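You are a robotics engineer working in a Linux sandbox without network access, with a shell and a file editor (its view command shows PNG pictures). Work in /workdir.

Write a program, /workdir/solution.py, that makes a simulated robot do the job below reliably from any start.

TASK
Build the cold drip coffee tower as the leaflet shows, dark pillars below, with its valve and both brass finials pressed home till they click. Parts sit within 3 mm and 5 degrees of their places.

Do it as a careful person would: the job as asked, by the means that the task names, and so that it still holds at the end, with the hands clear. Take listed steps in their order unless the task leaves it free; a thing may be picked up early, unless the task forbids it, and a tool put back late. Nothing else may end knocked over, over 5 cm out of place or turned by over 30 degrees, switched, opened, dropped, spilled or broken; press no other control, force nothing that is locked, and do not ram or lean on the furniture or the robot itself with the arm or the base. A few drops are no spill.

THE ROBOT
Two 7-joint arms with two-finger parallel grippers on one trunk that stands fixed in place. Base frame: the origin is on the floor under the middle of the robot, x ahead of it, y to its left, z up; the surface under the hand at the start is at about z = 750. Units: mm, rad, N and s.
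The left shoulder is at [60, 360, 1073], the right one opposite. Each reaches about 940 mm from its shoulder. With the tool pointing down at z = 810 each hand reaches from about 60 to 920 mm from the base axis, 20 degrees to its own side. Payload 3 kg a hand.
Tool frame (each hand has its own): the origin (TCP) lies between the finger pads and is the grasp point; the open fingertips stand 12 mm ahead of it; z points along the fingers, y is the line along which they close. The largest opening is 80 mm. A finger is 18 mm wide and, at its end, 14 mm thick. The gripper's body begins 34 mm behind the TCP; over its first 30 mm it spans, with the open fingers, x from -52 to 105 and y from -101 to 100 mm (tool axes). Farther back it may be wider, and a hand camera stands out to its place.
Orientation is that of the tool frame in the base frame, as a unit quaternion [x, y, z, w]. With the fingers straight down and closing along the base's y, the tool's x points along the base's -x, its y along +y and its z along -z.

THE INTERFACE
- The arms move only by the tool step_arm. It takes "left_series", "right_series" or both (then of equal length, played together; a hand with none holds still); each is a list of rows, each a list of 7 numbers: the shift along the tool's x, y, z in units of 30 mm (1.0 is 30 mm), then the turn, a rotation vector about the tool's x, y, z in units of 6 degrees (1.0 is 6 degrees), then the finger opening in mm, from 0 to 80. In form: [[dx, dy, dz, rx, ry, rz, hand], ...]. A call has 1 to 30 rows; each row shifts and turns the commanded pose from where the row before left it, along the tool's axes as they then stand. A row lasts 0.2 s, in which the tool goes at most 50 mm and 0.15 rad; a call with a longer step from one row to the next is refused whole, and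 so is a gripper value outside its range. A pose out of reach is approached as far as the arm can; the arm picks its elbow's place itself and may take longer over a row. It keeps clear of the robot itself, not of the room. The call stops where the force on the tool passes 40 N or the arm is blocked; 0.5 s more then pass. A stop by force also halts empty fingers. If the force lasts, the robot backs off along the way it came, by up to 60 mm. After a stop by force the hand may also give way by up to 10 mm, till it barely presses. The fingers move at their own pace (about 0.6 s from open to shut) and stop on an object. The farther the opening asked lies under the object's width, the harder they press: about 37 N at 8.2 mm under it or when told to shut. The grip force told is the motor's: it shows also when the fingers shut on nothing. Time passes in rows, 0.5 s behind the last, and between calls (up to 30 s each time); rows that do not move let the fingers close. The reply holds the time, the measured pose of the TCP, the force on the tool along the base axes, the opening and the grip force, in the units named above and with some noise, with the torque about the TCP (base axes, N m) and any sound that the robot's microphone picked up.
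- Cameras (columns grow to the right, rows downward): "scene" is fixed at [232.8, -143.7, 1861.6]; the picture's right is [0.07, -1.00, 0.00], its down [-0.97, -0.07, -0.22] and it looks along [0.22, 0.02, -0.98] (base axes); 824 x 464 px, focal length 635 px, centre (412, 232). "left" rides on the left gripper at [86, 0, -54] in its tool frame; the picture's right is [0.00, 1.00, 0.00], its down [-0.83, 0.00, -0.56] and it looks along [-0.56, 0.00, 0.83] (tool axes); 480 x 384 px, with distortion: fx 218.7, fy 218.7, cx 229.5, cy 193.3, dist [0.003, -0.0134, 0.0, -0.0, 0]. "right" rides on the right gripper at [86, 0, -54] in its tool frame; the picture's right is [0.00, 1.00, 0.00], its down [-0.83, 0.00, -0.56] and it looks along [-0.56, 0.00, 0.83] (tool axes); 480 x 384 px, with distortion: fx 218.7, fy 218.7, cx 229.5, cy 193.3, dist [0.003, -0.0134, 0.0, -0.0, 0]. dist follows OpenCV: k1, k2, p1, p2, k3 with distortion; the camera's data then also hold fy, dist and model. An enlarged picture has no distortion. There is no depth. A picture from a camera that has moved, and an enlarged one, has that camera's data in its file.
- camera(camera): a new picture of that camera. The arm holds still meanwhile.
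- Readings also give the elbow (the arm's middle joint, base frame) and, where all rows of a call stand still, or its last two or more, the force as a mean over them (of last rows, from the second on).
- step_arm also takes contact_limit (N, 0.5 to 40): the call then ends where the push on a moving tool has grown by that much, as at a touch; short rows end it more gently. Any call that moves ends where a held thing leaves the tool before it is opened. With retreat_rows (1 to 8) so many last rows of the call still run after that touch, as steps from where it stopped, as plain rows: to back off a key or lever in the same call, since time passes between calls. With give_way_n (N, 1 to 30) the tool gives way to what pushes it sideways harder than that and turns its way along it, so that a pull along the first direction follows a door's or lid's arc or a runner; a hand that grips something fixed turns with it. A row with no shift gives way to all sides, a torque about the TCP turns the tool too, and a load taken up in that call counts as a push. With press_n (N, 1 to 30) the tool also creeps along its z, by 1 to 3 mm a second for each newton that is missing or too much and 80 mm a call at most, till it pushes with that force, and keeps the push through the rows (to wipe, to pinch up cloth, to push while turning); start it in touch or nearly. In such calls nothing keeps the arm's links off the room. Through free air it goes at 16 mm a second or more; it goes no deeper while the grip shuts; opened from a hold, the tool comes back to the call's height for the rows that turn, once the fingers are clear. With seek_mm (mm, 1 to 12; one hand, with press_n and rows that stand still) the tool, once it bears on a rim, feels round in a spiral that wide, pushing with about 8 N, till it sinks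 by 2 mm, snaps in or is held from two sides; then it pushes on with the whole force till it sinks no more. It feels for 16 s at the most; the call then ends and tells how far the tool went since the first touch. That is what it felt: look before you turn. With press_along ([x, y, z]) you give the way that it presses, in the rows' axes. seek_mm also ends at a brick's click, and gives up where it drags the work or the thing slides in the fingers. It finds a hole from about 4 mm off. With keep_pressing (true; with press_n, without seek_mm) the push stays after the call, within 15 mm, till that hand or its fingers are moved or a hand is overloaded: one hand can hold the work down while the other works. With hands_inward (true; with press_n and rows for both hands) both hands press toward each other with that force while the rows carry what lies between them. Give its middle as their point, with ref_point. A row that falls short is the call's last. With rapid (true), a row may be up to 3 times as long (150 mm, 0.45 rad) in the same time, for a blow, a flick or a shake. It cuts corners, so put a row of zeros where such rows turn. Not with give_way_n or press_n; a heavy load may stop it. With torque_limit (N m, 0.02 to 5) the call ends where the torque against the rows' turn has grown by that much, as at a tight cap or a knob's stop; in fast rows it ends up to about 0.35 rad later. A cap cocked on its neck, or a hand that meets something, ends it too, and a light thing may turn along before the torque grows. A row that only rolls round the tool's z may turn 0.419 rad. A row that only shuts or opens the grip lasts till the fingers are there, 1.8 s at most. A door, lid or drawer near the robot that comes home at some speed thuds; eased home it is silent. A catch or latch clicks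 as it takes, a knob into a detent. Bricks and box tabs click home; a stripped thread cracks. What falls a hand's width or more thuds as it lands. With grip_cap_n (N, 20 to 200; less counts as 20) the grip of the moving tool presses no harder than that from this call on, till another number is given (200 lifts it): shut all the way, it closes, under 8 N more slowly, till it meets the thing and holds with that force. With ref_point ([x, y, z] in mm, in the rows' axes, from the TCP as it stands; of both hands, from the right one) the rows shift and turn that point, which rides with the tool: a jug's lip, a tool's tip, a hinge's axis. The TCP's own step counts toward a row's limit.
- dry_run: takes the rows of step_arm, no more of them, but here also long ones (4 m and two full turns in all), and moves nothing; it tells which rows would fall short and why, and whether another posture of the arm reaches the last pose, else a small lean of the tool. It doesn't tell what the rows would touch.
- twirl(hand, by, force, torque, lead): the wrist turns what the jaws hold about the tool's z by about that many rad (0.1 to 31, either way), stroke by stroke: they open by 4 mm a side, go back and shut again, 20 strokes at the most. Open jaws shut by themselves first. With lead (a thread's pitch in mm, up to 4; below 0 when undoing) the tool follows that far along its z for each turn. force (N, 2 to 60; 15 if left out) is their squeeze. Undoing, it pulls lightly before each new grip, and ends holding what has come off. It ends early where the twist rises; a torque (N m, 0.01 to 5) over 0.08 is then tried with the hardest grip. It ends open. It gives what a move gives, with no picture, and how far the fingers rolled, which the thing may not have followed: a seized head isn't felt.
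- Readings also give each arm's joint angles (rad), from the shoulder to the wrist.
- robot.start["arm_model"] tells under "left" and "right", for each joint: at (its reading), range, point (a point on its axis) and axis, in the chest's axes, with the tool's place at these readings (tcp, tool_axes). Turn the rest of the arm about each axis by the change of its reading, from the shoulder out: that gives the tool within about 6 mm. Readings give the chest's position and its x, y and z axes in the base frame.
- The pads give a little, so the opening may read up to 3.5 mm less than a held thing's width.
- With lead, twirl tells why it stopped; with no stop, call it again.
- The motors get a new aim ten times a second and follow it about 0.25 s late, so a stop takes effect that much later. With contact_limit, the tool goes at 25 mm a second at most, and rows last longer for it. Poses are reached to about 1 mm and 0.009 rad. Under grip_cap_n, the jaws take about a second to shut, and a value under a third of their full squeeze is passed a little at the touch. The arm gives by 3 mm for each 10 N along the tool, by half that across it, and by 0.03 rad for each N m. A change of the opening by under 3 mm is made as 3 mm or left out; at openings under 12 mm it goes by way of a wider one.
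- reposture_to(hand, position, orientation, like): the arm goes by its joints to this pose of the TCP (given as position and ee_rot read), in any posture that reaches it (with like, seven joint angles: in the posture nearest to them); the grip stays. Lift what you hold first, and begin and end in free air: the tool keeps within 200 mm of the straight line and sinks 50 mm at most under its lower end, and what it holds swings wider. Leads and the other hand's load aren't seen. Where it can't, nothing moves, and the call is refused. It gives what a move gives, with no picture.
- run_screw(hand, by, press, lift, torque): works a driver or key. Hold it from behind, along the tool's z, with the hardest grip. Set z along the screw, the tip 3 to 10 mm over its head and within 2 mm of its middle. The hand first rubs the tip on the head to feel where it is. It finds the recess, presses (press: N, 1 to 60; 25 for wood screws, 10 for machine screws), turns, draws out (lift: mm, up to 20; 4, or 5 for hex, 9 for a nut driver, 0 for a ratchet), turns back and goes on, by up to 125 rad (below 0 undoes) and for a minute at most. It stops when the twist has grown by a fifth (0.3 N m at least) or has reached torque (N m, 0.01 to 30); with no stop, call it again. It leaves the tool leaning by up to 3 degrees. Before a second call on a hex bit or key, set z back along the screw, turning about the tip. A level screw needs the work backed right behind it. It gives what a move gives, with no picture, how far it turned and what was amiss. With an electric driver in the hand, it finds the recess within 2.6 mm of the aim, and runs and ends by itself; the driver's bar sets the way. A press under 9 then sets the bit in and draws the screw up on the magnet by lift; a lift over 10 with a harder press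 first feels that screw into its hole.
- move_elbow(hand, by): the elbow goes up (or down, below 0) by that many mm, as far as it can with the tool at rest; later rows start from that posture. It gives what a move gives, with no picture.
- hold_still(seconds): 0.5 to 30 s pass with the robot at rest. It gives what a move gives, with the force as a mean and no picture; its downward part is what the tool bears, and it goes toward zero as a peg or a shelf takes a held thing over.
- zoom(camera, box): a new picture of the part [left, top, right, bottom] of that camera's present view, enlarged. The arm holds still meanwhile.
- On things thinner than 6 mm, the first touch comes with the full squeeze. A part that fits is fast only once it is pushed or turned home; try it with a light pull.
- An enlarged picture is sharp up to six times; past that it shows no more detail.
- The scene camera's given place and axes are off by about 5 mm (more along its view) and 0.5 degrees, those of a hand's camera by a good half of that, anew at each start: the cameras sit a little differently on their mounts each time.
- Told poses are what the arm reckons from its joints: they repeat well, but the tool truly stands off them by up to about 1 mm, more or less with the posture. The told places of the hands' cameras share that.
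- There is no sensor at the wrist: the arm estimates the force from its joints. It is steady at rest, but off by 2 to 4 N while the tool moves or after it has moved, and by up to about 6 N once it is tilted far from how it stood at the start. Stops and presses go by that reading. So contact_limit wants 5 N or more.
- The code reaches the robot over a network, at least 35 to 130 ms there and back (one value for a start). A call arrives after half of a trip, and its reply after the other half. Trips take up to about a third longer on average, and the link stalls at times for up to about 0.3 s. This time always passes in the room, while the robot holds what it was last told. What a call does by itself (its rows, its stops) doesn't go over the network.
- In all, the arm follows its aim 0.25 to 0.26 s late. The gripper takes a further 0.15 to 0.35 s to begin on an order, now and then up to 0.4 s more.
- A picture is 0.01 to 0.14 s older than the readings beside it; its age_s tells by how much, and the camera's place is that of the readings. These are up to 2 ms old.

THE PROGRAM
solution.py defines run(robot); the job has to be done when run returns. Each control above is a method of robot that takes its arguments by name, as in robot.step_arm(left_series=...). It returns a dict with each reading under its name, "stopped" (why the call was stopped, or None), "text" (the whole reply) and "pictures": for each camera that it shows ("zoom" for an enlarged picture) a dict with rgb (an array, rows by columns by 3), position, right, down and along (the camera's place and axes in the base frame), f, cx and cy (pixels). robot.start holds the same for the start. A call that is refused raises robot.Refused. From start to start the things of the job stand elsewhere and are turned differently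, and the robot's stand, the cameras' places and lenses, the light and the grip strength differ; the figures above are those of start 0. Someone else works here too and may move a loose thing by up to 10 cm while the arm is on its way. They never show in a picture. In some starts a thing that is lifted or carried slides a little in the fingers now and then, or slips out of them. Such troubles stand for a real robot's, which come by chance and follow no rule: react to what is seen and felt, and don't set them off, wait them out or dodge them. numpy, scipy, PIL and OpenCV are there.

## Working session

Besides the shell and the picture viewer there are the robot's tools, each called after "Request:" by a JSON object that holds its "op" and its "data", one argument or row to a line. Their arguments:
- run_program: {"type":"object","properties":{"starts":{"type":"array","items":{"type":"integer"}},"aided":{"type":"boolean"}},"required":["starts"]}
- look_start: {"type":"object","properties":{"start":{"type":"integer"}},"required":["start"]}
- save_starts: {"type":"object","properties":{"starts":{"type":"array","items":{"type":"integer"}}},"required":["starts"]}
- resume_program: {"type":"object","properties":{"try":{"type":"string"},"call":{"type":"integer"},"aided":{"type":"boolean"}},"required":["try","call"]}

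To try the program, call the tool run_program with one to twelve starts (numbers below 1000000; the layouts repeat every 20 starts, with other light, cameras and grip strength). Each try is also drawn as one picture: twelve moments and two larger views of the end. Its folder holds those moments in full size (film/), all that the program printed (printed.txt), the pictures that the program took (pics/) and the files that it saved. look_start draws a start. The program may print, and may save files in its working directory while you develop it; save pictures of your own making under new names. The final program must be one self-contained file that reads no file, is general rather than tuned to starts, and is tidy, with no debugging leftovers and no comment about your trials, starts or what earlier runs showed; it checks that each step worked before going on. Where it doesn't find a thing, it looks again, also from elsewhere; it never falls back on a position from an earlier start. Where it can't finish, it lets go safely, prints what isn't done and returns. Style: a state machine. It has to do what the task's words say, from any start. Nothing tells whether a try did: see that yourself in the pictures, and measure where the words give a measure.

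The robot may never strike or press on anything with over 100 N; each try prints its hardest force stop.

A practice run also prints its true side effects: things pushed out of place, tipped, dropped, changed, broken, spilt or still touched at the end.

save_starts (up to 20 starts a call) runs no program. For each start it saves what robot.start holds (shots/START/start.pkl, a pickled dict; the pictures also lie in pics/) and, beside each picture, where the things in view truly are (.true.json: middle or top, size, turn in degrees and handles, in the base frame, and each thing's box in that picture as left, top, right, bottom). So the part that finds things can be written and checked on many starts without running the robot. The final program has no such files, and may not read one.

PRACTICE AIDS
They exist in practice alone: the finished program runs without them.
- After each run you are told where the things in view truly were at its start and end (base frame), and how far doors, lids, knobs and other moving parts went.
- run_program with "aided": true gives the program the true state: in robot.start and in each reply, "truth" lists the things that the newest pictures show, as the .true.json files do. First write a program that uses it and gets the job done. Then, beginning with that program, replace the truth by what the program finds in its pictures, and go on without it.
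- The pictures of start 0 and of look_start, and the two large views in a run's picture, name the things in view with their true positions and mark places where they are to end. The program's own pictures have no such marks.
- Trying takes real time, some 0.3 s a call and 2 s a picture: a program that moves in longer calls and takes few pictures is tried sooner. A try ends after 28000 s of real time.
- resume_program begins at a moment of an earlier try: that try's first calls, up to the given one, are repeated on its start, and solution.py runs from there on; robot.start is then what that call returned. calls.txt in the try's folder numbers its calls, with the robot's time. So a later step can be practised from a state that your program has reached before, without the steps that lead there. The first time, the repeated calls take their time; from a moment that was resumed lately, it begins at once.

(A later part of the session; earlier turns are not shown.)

View /workdir/v/a.png

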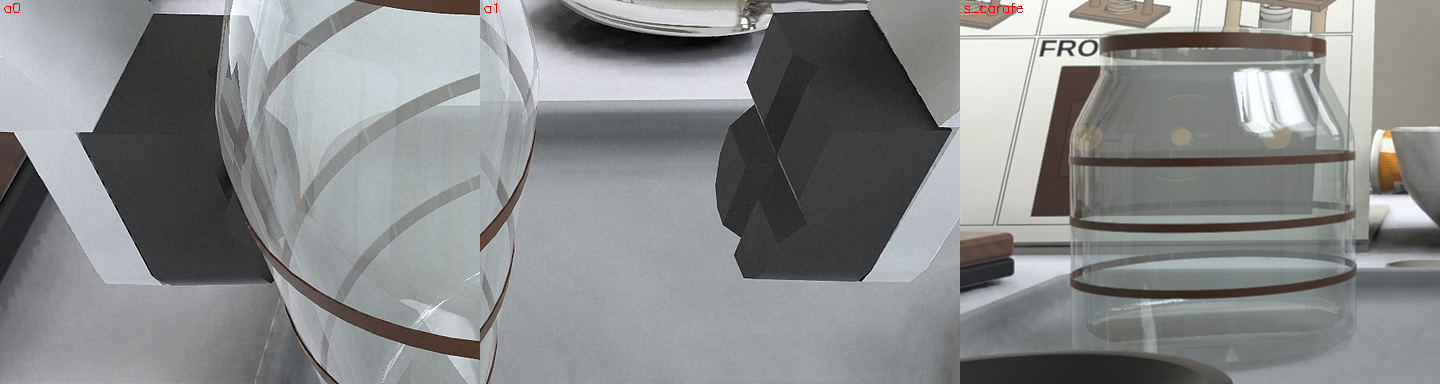

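```bash
cd /workdir && ls && cat build.sh && wc -l p_*.py && cat p_geo.py p_kit.py p_steps.py
```

```text
build.sh
dv.py
m0.pkl
m0b.pkl
m10.pkl
mont.py
p_arm.py
p_dev.py
p_geo.py
p_job.py
p_kit.py
p_steps.py
p_vis.py
pics
runs
shots
solution.py
start0
t1.py
t2.py
t3.py
t4.py
t5.py
t6.py
tab.py
v
xlib.py
#!/bin/sh
# ./build.sh [dev]
cd /workdir
cat p_geo.py p_kit.py p_steps.py p_vis.py p_arm.py p_job.py > solution.py
[ "$1" = dev ] && cat p_dev.py >> solution.py
python -c "import solution"
  158 p_arm.py
   56 p_dev.py
  243 p_geo.py
  273 p_job.py
   39 p_kit.py
   69 p_steps.py
  192 p_vis.py
 1030 total
from enum import Enum, auto
from typing import NamedTuple

import cv2
import numpy as np
from scipy.spatial.transform import Rotation

UP = np.array([0.0, 0.0, 1.0])


# --------------------------------------------------------------------------
# Frames
# --------------------------------------------------------------------------

def frame(place=(0, 0, 0), turn=(0, 0, 0)):
    """A 4x4 frame from a place and a rotation vector or matrix."""
    result = np.eye(4)
    turn = np.asarray(turn, float)
    result[:3, :3] = turn if turn.ndim == 2 else Rotation.from_rotvec(turn).as_matrix()
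    result[:3, 3] = place
    return result


def inverse(pose):
    return frame(-pose[:3, :3].T @ pose[:3, 3], pose[:3, :3].T)


def carry(pose, points):
    return np.asarray(points, float) @ pose[:3, :3].T + pose[:3, 3]


def shifted(pose, by):
    return frame(by) @ pose


def turn_of(pose):
    return Rotation.from_matrix(pose[:3, :3]).as_rotvec()


def yaw_of(pose):
    return np.arctan2(pose[1, 0], pose[0, 0])


def tilt_of(pose):
    return np.degrees(np.arccos(np.clip(pose[2, 2], -1, 1)))


def unit(vectors):
    return vectors / np.maximum(np.linalg.norm(vectors, axis=-1, keepdims=True), 1e-9)


def wrapped(angle, period=2 * np.pi):
    return (angle + period / 2) % period - period / 2


# --------------------------------------------------------------------------
# Solids: each tells its outline as seen from an eye, and what it hides
# --------------------------------------------------------------------------

def circle(radius, z, step, at=(0, 0)):
    count = int(np.clip(2 * np.pi * radius / step, 12, 120))
    angles = (np.arange(count) + 0.5) * 2 * np.pi / count
    out = np.stack([np.cos(angles), np.sin(angles), 0 * angles], 1)
    return out * radius + [at[0], at[1], z], np.cross(UP, out), out


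def line(start, end, step):
    start, end = np.asarray(start, float), np.asarray(end, float)
    count = max(1, int(np.linalg.norm(end - start) / step))
    along = (np.arange(count)[:, None] + 0.5) / count
    return start + along * (end - start), np.tile(unit(end - start), (count, 1))


class Turned:
    """A turned solid. Its profile runs from the axis at the bottom outward and round to the top."""

    def __init__(self, stuff, profile, at=(0, 0)):
        self.stuff = stuff
        self.profile = np.array(profile, float)
        self.at = np.array([at[0], at[1], 0.0])
        self.run = np.diff(self.profile, axis=0)
        self.normals = unit(self.run[:, ::-1] * [1, -1])

    def outline(self, eye, step):
        """Yields points, tangents, the outward normals, and a weight."""
        eye = eye - self.at
        for k in range(1, len(self.profile) - 1):
            radius, z = self.profile[k]
            before, after = self.normals[k - 1], self.normals[k]
            convex = before[0] * after[1] - before[1] * after[0] > 0
            points, tangents, out = circle(radius, z, step)
            facing = [np.sum((out * n[0] + UP * n[1]) * (eye - points), 1) > 0 for n in (before, after)]
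            normals = unit(out * (before + after)[0] + UP * (before + after)[1])
            if convex:
                rim = facing[0] ^ facing[1]
                yield points[rim] + self.at, tangents[rim], normals[rim], 1.0
            if before @ after < 0.75 and convex:
                crease = facing[0] & facing[1]
                yield points[crease] + self.at, tangents[crease], normals[crease], 0.4
        reach, bearing = np.hypot(eye[0], eye[1]), np.arctan2(eye[1], eye[0])
        for low, high, normal in zip(self.profile, self.profile[1:], self.normals):
            if normal[0] < 0.3 or np.linalg.norm(high - low) < 2:
                continue
            cosine = (normal @ low - normal[1] * eye[2]) / max(normal[0] * reach, 1e-6)
            if abs(cosine) < 1:
                for angle in bearing + np.arccos(cosine) * np.array([-1, 1]):
                    out = np.array([np.cos(angle), np.sin(angle), 0])
                    points, tangents = line(out * low[0] + UP * low[1], out * high[0] + UP * high[1], step)
                    yield points + self.at, tangents, np.tile(out * normal[0] + UP * normal[1], (len(points), 1)), 1.0

    def hides(self, points, eye):
        start, way = points - self.at, eye - points
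        hidden = np.zeros(len(points), bool)
        flat_way, flat_start = np.sum(way[:, :2] ** 2, 1), np.sum(start[:, :2] ** 2, 1)
        mixed = np.sum(way[:, :2] * start[:, :2], 1)
        with np.errstate(all="ignore"):
            for (r0, z0), (r1, z1) in zip(self.profile, self.profile[1:]):
                if z0 == z1:
                    t = (z0 - start[:, 2]) / way[:, 2]
                    radius = np.sqrt(flat_start + 2 * mixed * t + flat_way * t * t)
                    hidden |= (t > 0) & (t < 1) & ((radius - r0) * (radius - r1) <= 0)
                    continue
                slope = (r1 - r0) / (z1 - z0)
                here, rate = r0 + slope * (start[:, 2] - z0), slope * way[:, 2]
                a, b, c = flat_way - rate ** 2, mixed - here * rate, flat_start - here ** 2
                for sign in (-1, 1):
                    t = (-b + sign * np.sqrt(b * b - a * c)) / a
                    z = start[:, 2] + t * way[:, 2]
                    hidden |= (t > 0) & (t < 1) & ((z - z0) * (z - z1) <= 0)
        return hidden

    def skin(self, step):
        """Yields points of the surface with their normals."""
        for low, high, normal in zip(self.profile, self.profile[1:], self.normals):
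            if np.linalg.norm(high - low) > 2:
                for radius, z in line(low, high, step)[0]:
                    points, _, out = circle(radius, z, step)
                    yield points + self.at, out * normal[0] + UP * normal[1]


class Board:
    """A block with upright round holes, given as (x, radius)."""

    def __init__(self, stuff, low, high, holes=()):
        self.stuff, self.holes = stuff, holes
        self.low, self.high = np.array(low, float), np.array(high, float)

    def outline(self, eye, step):
        ends = np.array([self.low, self.high])
        for axis in range(3):
            one, two = (axis + 1) % 3, (axis + 2) % 3
            for i, j in ((0, 0), (0, 1), (1, 0), (1, 1)):
                edge, normal = ends.copy(), np.zeros(3)
                edge[:, one], edge[:, two] = ends[i, one], ends[j, two]
                normal[one], normal[two] = 2 * i - 1, 2 * j - 1
                faces = int(np.sum(normal * (eye - edge[0]) > 0))
                if faces:
                    points, tangents = line(*edge, 2 * step)
                    yield points, tangents, np.tile(unit(normal), (len(points), 1)), 1.0 if faces == 1 else 0.4
        for x, radius in self.holes:
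            for z, side in ((self.low[2], -1), (self.high[2], 1)):
                points, tangents, out = circle(radius, z, step, (x, 0))
                yield points, tangents, unit(UP * side - out), 1.0

    def hides(self, points, eye):
        way = eye - points
        way[np.abs(way) < 1e-9] = 1e-9
        cuts = np.stack([(self.low - points) / way, (self.high - points) / way])
        enter, leave = np.maximum(cuts.min(0).max(1), 0), np.minimum(cuts.max(0).min(1), 1)
        hidden = enter < leave
        for x, radius in self.holes:
            inside = [np.linalg.norm((points + way * t[:, None])[:, :2] - [x, 0], axis=1) < radius
                      for t in (enter, leave)]
            hidden &= ~(inside[0] & inside[1])
        return hidden

    def skin(self, step):
        x, y = np.meshgrid(*(np.arange(self.low[k] + 3, self.high[k] - 2, 2 * step) for k in (0, 1)))
        solid = np.ones(x.shape, bool)
        for at, radius in self.holes:
            solid &= np.hypot(x - at, y) > radius + 2
        for z, side in ((self.low[2], -1), (self.high[2], 1)):
            points = np.stack([x[solid], y[solid], np.full(solid.sum(), z)], 1)
            yield points, np.tile(UP * side, (len(points), 1))


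class Bands:
    """The painted bands of a clear glass, given as (radius, lower edge, upper edge)."""

    def __init__(self, stuff, bands):
        self.stuff, self.bands = stuff, bands

    def outline(self, eye, step):
        for radius, low, high in self.bands:
            for z, side in ((low, -1), (high, 1)):
                points, tangents, out = circle(radius, z, 1.5 * step)
                broad = np.abs(np.sum(out * unit(eye - points), 1)) > 0.15
                yield points[broad], tangents[broad], np.tile(UP * side, (broad.sum(), 1)), 1.0

    def hides(self, points, eye):
        return np.zeros(len(points), bool)

    def skin(self, step):
        for radius, low, high in self.bands:
            if high - low > 2:
                points, _, out = circle(radius, (low + high) / 2, step)
                yield points, out


class Shape:
    """A part, made of solids, with its origin in the middle of its underside. Clear glass shows no outline."""

    def __init__(self, *solids):
        self.solids = [solid for solid in solids if solid.stuff != "glass"]
        self.bulk = np.concatenate([points for solid in solids for points, _ in solid.skin(4)])

    def hides(self, pose, points, eye):
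        back = inverse(pose)
        points, eye = carry(back, points), carry(back, eye)
        return np.any([solid.hides(points, eye) for solid in self.solids], 0)

    def outline(self, pose, eye, step, others=()):
        """The visible edges: points, tangents, outward normals, weights and stuffs."""
        own_eye = carry(inverse(pose), eye)
        pieces = [(*piece, solid.stuff) for solid in self.solids for piece in solid.outline(own_eye, step)]
        points, tangents, normals = (np.concatenate([p[k] for p in pieces]) @ pose[:3, :3].T for k in range(3))
        points += pose[:3, 3]
        weights, stuffs = (np.concatenate([np.full(len(p[0]), p[k]) for p in pieces]) for k in (3, 4))
        seen = np.ones(len(points), bool)
        for shape, place in ((self, pose), *others):
            seen &= ~shape.hides(place, points + 0.15 * normals, eye)
        return points[seen], tangents[seen], normals[seen], weights[seen], stuffs[seen]

    def skin(self, pose, eye, step, others=()):
        """For each solid, its stuff and the points of its surface that face the eye."""
        for solid in self.solids:
            pieces = list(solid.skin(step))
            points = carry(pose, np.concatenate([p[0] for p in pieces]))
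            normals = np.concatenate([p[1] for p in pieces]) @ pose[:3, :3].T
            seen = np.sum(normals * unit(eye - points), 1) > 0.3
            for shape, place in ((self, pose), *others):
                seen &= ~shape.hides(place, points + 0.3 * normals, eye)
            yield solid.stuff, points[seen]


# --------------------------------------------------------------------------
# The kit (mm)
# --------------------------------------------------------------------------

PEG_X = 62.0


def peg(low, high, x=0.0):
    return Turned("brass", [(3.9, low), (3.9, high - 1.15), (2.75, high), (0, high)], (x, 0))


def pillar(stuff, length):
    return Shape(Turned(stuff, [(0, 0), (11, 0), (11, 9), (9.5, 12), (9.5, length - 12), (11, length - 9),
                                (11, length), (0, length)]), peg(length, length + 24))


FOOT = Shape(Board("wood", (-87.7, -55.7, 3), (87.7, 55.7, 15)),
             Turned("brass", [(33, 15), (33, 22), (31, 22), (29.5, 20.3), (29.5, 15)]),
             peg(15, 32, -PEG_X), peg(15, 32, PEG_X))
DECK = Shape(Board("wood", (-76, -28.5, 0), (76, 28.5, 10), [(-PEG_X, 4.4), (0, 21.5), (PEG_X, 4.4)]))
DARK = pillar("wood", 92)
PALE = pillar("pale", 72)
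CARAFE = Shape(Bands("paint", [(29.1, 14.2, 15.8), (29.1, 26.2, 27.8), (29.1, 38.2, 39.8), (23.1, 60.3, 63.3)]),
               Turned("glass", [(29, 0), (29, 48), (23, 56), (23, 64)]))
CYLINDER = Shape(Bands("paint", [(21.1, 3, 6), (25.1, 14.4, 17.6), (21.1, 52.1, 55.1)]),
                 Turned("glass", [(21, 0), (21, 14), (25, 14), (25, 18), (21, 18), (21, 56)]))
TANK = Shape(Bands("blue", [(31.1, 30.2, 31.8), (31.1, 40.2, 41.8), (31.1, 50.2, 51.8), (31.1, 58.2, 61.3)]),
             Turned("brass", [(0, 3), (7.9, 3), (7.9, 18), (6, 18), (3.8, 15.5), (3.8, 4), (0, 4)]),
             Turned("glass", [(21, 0), (21, 14), (31, 14), (31, 62)]))
CATCHER = Shape(Turned("black", [(4.7, 0), (19, 0), (19, 7), (25, 7), (25, 16), (22, 16), (4.7, 2), (4.7, 0)]))
FILTER = Shape(Turned("steel", [(0, 0), (18, 0), (18, 40), (21, 40), (21, 49), (16.6, 49), (16.6, 2), (0, 2)]))
SPREADER = Shape(Turned("white", [(0, 0), (15.5, 0), (15.5, 7), (21, 7), (21, 16), (18, 16), (18, 7),
                                  (14.1, 7), (14.1, 2), (0, 2)]))
FINIAL = Shape(Turned("brass", [(0, 0), (10, 0), (10, 3), (8.3, 5.5), (10.5, 10.5), (10.5, 20), (9, 22.6),
                                (4.2, 27), (0, 27)]))
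VALVE = Shape(Turned("brass", [(0, 0), (3.45, 0), (3.45, 66), (6.9, 66), (7.85, 67), (7.85, 85), (6.85, 86), (0, 86)]))
COVER = Shape(Turned("wood", [(8.6, 0), (27, 0), (27, 5), (31, 5), (31, 10), (14, 13), (14, 23), (8.6, 23), (8.6, 0)]))


class Kind(NamedTuple):
    """A sort of part, and how the fingers take it: at what height, over what width, how far off its middle."""
    name: str
    shape: Shape
    hold: float
    width: float
    aside: float = 0.0


class Step(NamedTuple):
    """A step of the leaflet: where the part sits over the foot, how far it goes in, and which steps guide it."""
    kind: Kind
    x: float
    z: float
    depth: float
    guides: tuple = ()
    clicks: bool = False


foot = Kind("foot", FOOT, 0, 0)
carafe = Kind("carafe", CARAFE, 38, 58)
catcher = Kind("drip catcher", CATCHER, 20.5, 50)
dark = Kind("dark pillar", DARK, 90, 22)
deck = Kind("deck", DECK, 13, 56.3, 47.9)
cylinder = Kind("brew cylinder", CYLINDER, 44, 42)
sieve = Kind("coffee filter", FILTER, 53.5, 42)
spreader = Kind("drip spreader", SPREADER, 20.5, 42)
pale = Kind("pale pillar", PALE, 70, 22)
finial = Kind("finial", FINIAL, 21, 21)
tank = Kind("water tank", TANK, 52, 62)
valve = Kind("valve", VALVE, 79, 15.7)
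cover = Kind("tank cover", COVER, 26, 28)

STEPS = (
    Step(foot, 0, 0, 0),
    Step(carafe, 0, 15.7, 7),
    Step(catcher, 0, 72.7, 7, (1,)),
    Step(dark, PEG_X, 15.7, 17),
    Step(dark, -PEG_X, 15.7, 17),
    Step(deck, 0, 108, 24, (3, 4)),
    Step(cylinder, 0, 104, 14),
    Step(sieve, 0, 120, 40, (6,)),
    Step(spreader, 0, 162, 7, (7,)),
    Step(pale, PEG_X, 118, 14, (3,)),
    Step(pale, -PEG_X, 118, 14, (4,)),
    Step(deck, 0, 190.5, 24, (9, 10)),
    Step(finial, PEG_X, 200.5, 14, (9,), clicks=True),
    Step(finial, -PEG_X, 200.5, 14, (10,), clicks=True),
    Step(tank, 0, 186.5, 14),
    Step(valve, 0, 190.5, 14, (14,), clicks=True),
    Step(cover, 0, 243.5, 33, (14, 15)),
)


class Part:
    """A part of the kit, with its pose as last seen."""

    def __init__(self, kind, pose):
        self.kind, self.shape, self.pose = kind, kind.shape, pose

    @property
    def place(self):
        return self.pose[:3, 3]

    @property
    def bulk(self):
        return carry(self.pose, self.shape.bulk)
```

```bash
cd /workdir && cat p_vis.py p_arm.py
```

```text
# --------------------------------------------------------------------------
# Seeing: the outlines of the kit's shapes are matched to the edges in pictures
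# --------------------------------------------------------------------------

class View:
    """A picture with the frame of the camera that took it."""

    def __init__(self, picture, mount):
        left, _, right = np.linalg.svd(np.stack([picture[k] for k in ("right", "down", "along")], 1))
        self.told = frame(picture["position"], left @ right)
        self.remount(mount)
        self.f = picture["f"]
        self.centre = np.array([picture["cx"], picture["cy"]]) - 0.5
        self.rgb = cv2.GaussianBlur(picture["rgb"].astype(np.float32), (0, 0), 0.8)
        self.size = np.array(self.rgb.shape[1::-1])
        red, green, blue = np.moveaxis(self.rgb, 2, 0)
        self.tones = np.dstack([red + green + blue + 45, 3.5 * (green - blue), 3.5 * (red - green)])

    def remount(self, mount):
        self.pose = self.told @ mount
        self.eye = self.pose[:3, 3]

    def local(self, points):
        return (points - self.eye) @ self.pose[:3, :3]

    def project(self, points):
        local = self.local(points)
        return local[..., :2] / np.maximum(local[..., 2:], 1) * self.f + self.centre

    def shows(self, pixels, margin=3):
        return np.all((pixels >= margin) & (pixels <= self.size - 1 - margin), -1)

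    def grain(self, point):
        """The width of a pixel at this point."""
        return max(self.local(point)[2], 20) / self.f

    def across(self, points, tangents):
        """Where edges lie in the picture, and the directions square to them."""
        pixels = self.project(points)
        return pixels, unit(self.project(points + 0.1 * tangents) - pixels)[:, ::-1] * [1, -1]

    def find_edges(self, points, tangents, reach):
        """For each model edge: how far off (mm) the picture's edge is, its strength, and the way it lies."""
        pixels, normals = self.across(points, tangents)
        local = self.local(points)
        ways = np.column_stack([normals, -np.sum(normals * local[:, :2], 1) / local[:, 2]]) @ self.pose[:3, :3].T
        grain = local[:, 2] / self.f
        span = int(np.clip(reach / np.median(grain), 2, 40)) + 3
        steps = np.arange(-span, span + 1)
        lines = pixels[:, None] + steps[:, None] * normals[:, None]
        along = 1.5 * normals[:, None, ::-1] * [1, -1]
        tones = sum(cv2.remap(self.tones, (lines + k * along).astype(np.float32), None, cv2.INTER_LINEAR,
                              borderMode=cv2.BORDER_REPLICATE) for k in (-1, 0, 1)) / 3
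        slope = np.linalg.norm(tones[:, 2:] - tones[:, :-2], axis=2)
        before, here, after = slope[:, :-2], slope[:, 1:-1], slope[:, 2:]
        contrast = here / tones[:, 2:-2, 0]
        near = np.exp(-0.5 * (steps[2:-2] / (0.7 * (span - 2))) ** 2)
        merit = np.where((here >= before) & (here > after), np.sqrt(contrast) * near, 0)
        best = np.arange(len(points)), merit.argmax(1)
        bend = np.minimum(before[best] - 2 * here[best] + after[best], -1e-9)
        offset = steps[2:-2][best[1]] + np.clip(0.5 * (before[best] - after[best]) / bend, -0.5, 0.5)
        strength = np.where(merit[best] > 0, contrast[best], 0)
        return offset * grain, np.clip((strength - 0.02) / 0.06, 0, 1), ways


def stitch(tiles):
    """One picture from three by three enlarged ones."""
    f = tiles[4]["f"]
    size = np.array(tiles[4]["rgb"].shape[1::-1])
    centre = np.array([tiles[4]["cx"], tiles[4]["cy"]]) + size
    canvas = np.zeros((3 * size[1], 3 * size[0], 3), np.uint8)
    for tile in tiles:
        scale = f / tile["f"]
        shift = centre - 0.5 - scale * (np.array([tile["cx"], tile["cy"]]) - 0.5)
        warp = np.column_stack([scale * np.eye(2), shift])
        covered = cv2.warpAffine(np.ones(size[::-1], np.uint8), warp, canvas.shape[1::-1], flags=cv2.INTER_NEAREST)
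        warped = cv2.warpAffine(tile["rgb"], warp, canvas.shape[1::-1], borderMode=cv2.BORDER_REPLICATE)
        canvas[covered > 0] = warped[covered > 0]
    return {**tiles[4], "rgb": canvas, "cx": centre[0], "cy": centre[1]}


def edge_matches(view, shape, pose, reach, others=()):
    """Points of the outline, the ways square to it, the offsets to the picture's edges, weights, and the fit."""
    grain = view.grain(pose[:3, 3])
    points, tangents, _, weights, _ = shape.outline(pose, view.eye, max(0.8, 5 * grain), others)
    shown = view.shows(view.project(points), 5)
    if shown.sum() < 12:
        return np.zeros((0, 3)), np.zeros((0, 3)), np.zeros(0), np.zeros(0), 0.0
    points, tangents, weights = points[shown], tangents[shown], weights[shown]
    offsets, strength, ways = view.find_edges(points, tangents, reach)
    close = strength / (1 + (offsets / (0.25 + grain)) ** 4)
    trust = weights * strength / (1 + (offsets / (0.35 * reach + 0.5 * grain)) ** 2)
    return points, ways, offsets, trust, float(np.average(close, weights=weights))


def settle(views, shape, pose, slack, others=(), reaches=(2.5, 1.5, 1.0, 0.6, 0.6), prior=None, axes=np.eye(3)):
    """Moves a shape till its outline lies on the pictures' edges; returns its pose and how well it fits (0..1).

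    slack tells how far it may be from the prior pose: three shifts (mm) and three turns (rad) along the axes."""
    prior = pose if prior is None else prior
    both = np.kron(np.eye(2), axes)
    stiffness = both @ np.diag(1 / np.maximum(slack, 1e-4) ** 2) @ both.T
    fit = 0.0
    for reach in reaches:
        strayed = np.r_[pose[:3, 3] - prior[:3, 3], turn_of(pose @ inverse(prior))]
        matrix, pull, fits = stiffness.copy(), -stiffness @ strayed, []
        for view in views:
            points, ways, offsets, trust, fit = edge_matches(view, shape, pose, reach, others)
            rows = np.hstack([ways, np.cross(points - pose[:3, 3], ways)])
            matrix += 4 * rows.T @ (rows * trust[:, None])
            pull += 4 * rows.T @ (trust * offsets)
            fits.append(fit)
        step, fit = np.linalg.solve(matrix, pull), float(np.mean(fits))
        pose = frame(pose[:3, 3] + step[:3], frame(turn=step[3:])[:3, :3] @ pose[:3, :3])
    return pose, fit


def edge_maps(view, blur):
    """How clearly an edge of each of eight directions passes by each pixel."""
    tones = cv2.GaussianBlur(view.tones, (0, 0), 0.7)
    dx, dy = (cv2.Sobel(tones, cv2.CV_32F, k, 1 - k) / (4 * tones[..., :1]) for k in (1, 0))
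    xx, xy, yy = np.sum(dx * dx, 2), np.sum(dx * dy, 2), np.sum(dy * dy, 2)
    power = np.sqrt(xx + yy)
    angle = 0.5 * np.arctan2(2 * xy, xx - yy)
    clear = np.clip((power - 0.02) / 0.08, 0, 1) * (power / (cv2.dilate(power, np.ones((3, 3))) + 1e-6)) ** 4
    size = 2 * int(round(blur)) + 1
    spread = cv2.getStructuringElement(cv2.MORPH_ELLIPSE, (size, size))
    maps = []
    for k in range(8):
        aligned = clear * np.cos(angle - k * np.pi / 8) ** 8
        maps.append(cv2.GaussianBlur(cv2.dilate(aligned.astype(np.float32), spread), (0, 0), 0.3 + 0.5 * blur))
    maps = np.array(maps)
    return maps - 0.7 * cv2.GaussianBlur(maps.mean(0), (0, 0), 3 + 2 * blur)


def sweep(view, maps, shape, pose, shifts, others=(), most=160):
    """How well the shape's outline meets edges when it is moved by each of the shifts."""
    step = max(2.0, 4 * view.grain(pose[:3, 3]))
    points, tangents, _, weights, _ = shape.outline(pose, view.eye, step, others)
    if len(points) < 8:
        return np.zeros(len(shifts))
    keep = np.linspace(0, len(points) - 1, min(most, len(points))).astype(int)
    points, weights = points[keep], weights[keep]
    normals = view.across(points, tangents[keep])[1]
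    bins = np.round(np.arctan2(normals[:, 1], normals[:, 0]) * 8 / np.pi).astype(int) % 8
    pixels = view.project(points + shifts[:, None])
    shown = view.shows(pixels)
    columns, rows = np.moveaxis(np.clip(pixels + 0.5, 0, view.size - 1).astype(int), 2, 0)
    return (maps[bins, rows, columns] * shown) @ weights / np.maximum(shown @ weights, 0.7 * weights.sum())


def grid(reach, step, axes=np.eye(3)[:2]):
    """Shifts within a square, along two axes."""
    ticks = np.arange(-np.floor(reach / step), np.floor(reach / step) + 1) * step
    return np.stack(np.meshgrid(ticks, ticks), -1).reshape(-1, 2) @ axes


def calibrate(views, shape, pose, mount, height_slack=0.5):
    """Finds how the camera truly sits on its mount, from pictures of a shape that stands on the table."""
    level = pose[2, 3]
    stiffness = 1 / np.array([50, 50, height_slack, 0.003, 0.003, 1, 4, 4, 4, 0.01, 0.01, 0.01]) ** 2
    for reach in (1.5, 1.0, 0.6, 0.6):
        strayed = np.r_[0, 0, pose[2, 3] - level, np.cross(UP, pose[:3, 2])[:2], 0, mount[:3, 3], turn_of(mount)]
        matrix, pull = np.diag(stiffness), -stiffness * strayed
        for view in views:
            view.remount(mount)
            start = pose
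            if reach > 1:
                start = match(view, shape, pose, 6, [9, 9, 9, 0.01, 0.01, 0.03])[0]
            points, ways, offsets, trust, _ = edge_matches(view, shape, start, reach)
            offsets = offsets + np.sum(ways * (points - carry(pose @ inverse(start), points)), 1)
            own = ways @ view.pose[:3, :3]
            rows = np.hstack([ways, np.cross(points - pose[:3, 3], ways), -own, -np.cross(view.local(points), own)])
            matrix += rows.T @ (rows * trust[:, None])
            pull += rows.T @ (trust * offsets)
        step = np.linalg.solve(matrix, pull)
        pose = frame(pose[:3, 3] + step[:3], frame(turn=step[3:6])[:3, :3] @ pose[:3, :3])
        mount = mount @ frame(step[6:9], step[9:])
    return pose, mount


def match(view, shape, pose, reach, slack, others=(), yaws=(0,)):
    """Finds a shape that stands within reach of a pose, at that height."""
    step = max(0.7, reach / 20, view.grain(pose[:3, 3]))
    maps = edge_maps(view, 0.6 * step / view.grain(pose[:3, 3]))
    shifts = grid(reach, step)
    poses = [pose @ frame(turn=UP * yaw) for yaw in yaws]
    scores = np.array([sweep(view, maps, shape, p, shifts, others) for p in poses])
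    turn, shift = np.unravel_index(scores.argmax(), scores.shape)
    return settle([view], shape, shifted(poses[turn], shifts[shift]), slack, others)


# --------------------------------------------------------------------------
# The arms
# --------------------------------------------------------------------------

WRIST_BACK, WRIST_SIDE = 207.0, 88.0
NEAREST_WRIST, FARTHEST_WRIST = 234.0, 715.0
FINGERTIP = 12.0


class Halted(Exception):
    """A move through free air was stopped."""


def attitude(yaw, lean=0.0):
    """The tool's axes with the fingers down, turned about the vertical and leant about the closing line."""
    return Rotation.from_euler("ZY", [yaw, np.pi + lean]).as_matrix()


def heading(tool):
    return np.arctan2(-tool[0, 1], tool[1, 1])


def gripper_blocks(opening):
    """The gripper as blocks in the tool frame: body, box, camera, wrist and fingers."""
    blocks = [((-21, -102, -150), (21, 102, -34)), ((-52, -18, -85), (-20, 18, -38)),
              ((20, -14, -100), (105, 14, -35)), ((-46, -46, -250), (46, 46, -100))]
    for side in (-1, 1):
        for half, inner, outer, back, front in ((9, 0, 14, -5, FINGERTIP), (10, 9, 21, -12, -5), (11, 9, 27, -34, -12)):
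            low, high = sorted(side * (opening / 2 + np.array([inner, outer])))
            blocks.append(((-half, low, back), (half, high, front)))
    return np.array(blocks, float)


def clearance(tool, opening, points):
    """How near the gripper comes to the points on its way straight down to this pose."""
    blocks = gripper_blocks(opening)
    points = points[np.linalg.norm(points[:, :2] - tool[:2, 3], axis=1) < 170]
    local = carry(inverse(tool), np.concatenate([points - UP * rise for rise in (0, 30, 60, 90)]))[:, None]
    gaps = np.maximum(np.maximum(blocks[:, 0] - local, local - blocks[:, 1]), 0)
    return np.linalg.norm(gaps, axis=2).min(initial=100)


class Hand:
    """One arm, with its gripper and its camera."""

    def __init__(self, robot, side):
        self.robot, self.side = robot, side
        self.sign = 1 if side == "left" else -1
        self.shoulder = np.add(robot.start["chest position"], robot.start["arm_model"][side]["point"][0])
        self.note(robot.start)
        self.aim, self.opening = self.pose, 80.0
        self.lens = robot.start["pictures"][side]
        self.size = np.array(self.lens["rgb"].shape[1::-1])
        self.mount = np.eye(4)
        self.camera = inverse(self.pose) @ View(self.lens, self.mount).told

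    def note(self, reply):
        self.pose = frame(reply[self.side + "_position"], Rotation.from_quat(reply[self.side + "_ee_rot"]).as_matrix())
        self.force = np.array(reply[self.side + "_force"])
        self.width = reply[self.side + "_width"]
        self.text = reply["text"]

    def bearing(self, tool):
        way = tool[:3, 3] - self.shoulder
        return np.arctan2(way[1], way[0])

    def twist(self, tool):
        """How far the last joint is turned from the middle of its range."""
        return wrapped(heading(tool) - self.bearing(tool) + self.sign * np.pi / 4)

    def reaches(self, tool):
        """Whether the arm gets to this pose in its plain posture."""
        flange = tool[:3, 3] - WRIST_BACK * tool[:3, 2]
        toward = self.shoulder - flange
        wrist = flange + WRIST_SIDE * unit(toward - (toward @ tool[:3, 2]) * tool[:3, 2])
        return NEAREST_WRIST < np.linalg.norm(wrist - self.shoulder) < FARTHEST_WRIST and abs(self.twist(tool)) < 2.5

    def between(self, start, end, pace):
        """Poses on the straight line to the end; the wrist turns the way that stays within its range."""
        spin = self.twist(end) - self.twist(start) + self.bearing(end) - self.bearing(start)
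        rest = turn_of(frame(turn=-UP * spin) @ end @ inverse(start))
        way = end[:3, 3] - start[:3, 3]
        count = int(np.ceil(max(np.linalg.norm(way) / pace, (abs(spin) + np.linalg.norm(rest)) / 0.12, 1)))
        for share in np.arange(1, count + 1) / count:
            turn = frame(turn=UP * spin * share) @ frame(turn=rest * share) @ start
            yield frame(start[:3, 3] + way * share, turn[:3, :3])

    def send(self, rows, **options):
        reply = self.robot.step_arm(**{self.side + "_series": rows}, **options)
        self.note(reply)
        return reply["stopped"]

    def go(self, *targets, pace=40.0, **options):
        """Moves through the targets by so many mm a row; returns why it was stopped, or None."""
        rows, at, stopped = [], self.aim, None
        for target in targets:
            for pose in self.between(at, target, pace):
                step, at = inverse(at) @ pose, pose
                rows.append([*map(float, np.r_[step[:3, 3] / 30, np.degrees(turn_of(step)) / 6, self.opening])])
        while rows and not stopped:
            stopped, rows = self.send(rows[:30], **options), rows[30:]
        strayed = inverse(at) @ self.pose
        if stopped or np.linalg.norm(strayed[:3, 3]) > 6:
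            self.aim = self.pose
        elif pace > 20:
            self.aim = at @ frame(0.3 * strayed[:3, 3], 0.3 * turn_of(strayed))
        else:
            self.aim = at
        return stopped

    def move(self, *targets, **options):
        """A move that should meet nothing."""
        stopped = self.go(*targets, **options)
        if stopped:
            raise Halted(stopped)

    def travel(self, target, level):
        """Rises to a level, crosses, and comes down to the target."""
        corners = [shifted(pose, UP * (max(level, target[2, 3]) - pose[2, 3])) for pose in (self.aim, target)]
        if self.aim[2, 3] > corners[0][2, 3]:
            corners = corners[1:]
        self.move(*corners, target, pace=35)

    def grip(self, opening):
        self.opening = float(np.clip(opening, 0, 80))
        self.send([[0, 0, 0, 0, 0, 0, self.opening]])

    def press(self, force, **options):
        """Presses straight down."""
        down = [float(v) for v in -UP @ self.pose[:3, :3]]
        self.send([[0, 0, 0, 0, 0, 0, self.opening]] * 12, press_n=force, press_along=down, **options)
        self.aim = self.pose

    def zoom(self, corner, size):
        box = [int(round(edge)) for edge in (*corner, *(corner + size))]
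        return self.robot.zoom(camera=self.side, box=box)["pictures"]["zoom"]

    def view_of(self, picture):
        view = View(picture, self.mount)
        self.pose = view.told @ inverse(self.camera)
        return view

    def look(self, points, margin):
        """An enlarged picture of the points, with so many mm round them."""
        local = carry(inverse(self.pose @ self.camera @ self.mount), points)
        depth = np.maximum(local[:, 2:], 30)
        pixels = local[:, :2] / depth * self.lens["f"] + [self.lens["cx"], self.lens["cy"]]
        border = margin * self.lens["f"] / depth
        low, high = np.clip((pixels - border).min(0), 0, self.size), np.clip((pixels + border).max(0), 0, self.size)
        size = self.size * max(1 / 6, *((high - low) / self.size))
        return self.view_of(self.zoom(np.clip((low + high - size) / 2, 0, self.size - size), size))

    def panorama(self):
        """The whole view, three times enlarged, put together from nine pictures."""
        tiles = [self.zoom(self.size * [column, row] / 3, self.size / 3) for row in range(3) for column in range(3)]
        return self.view_of(stitch(tiles))
```

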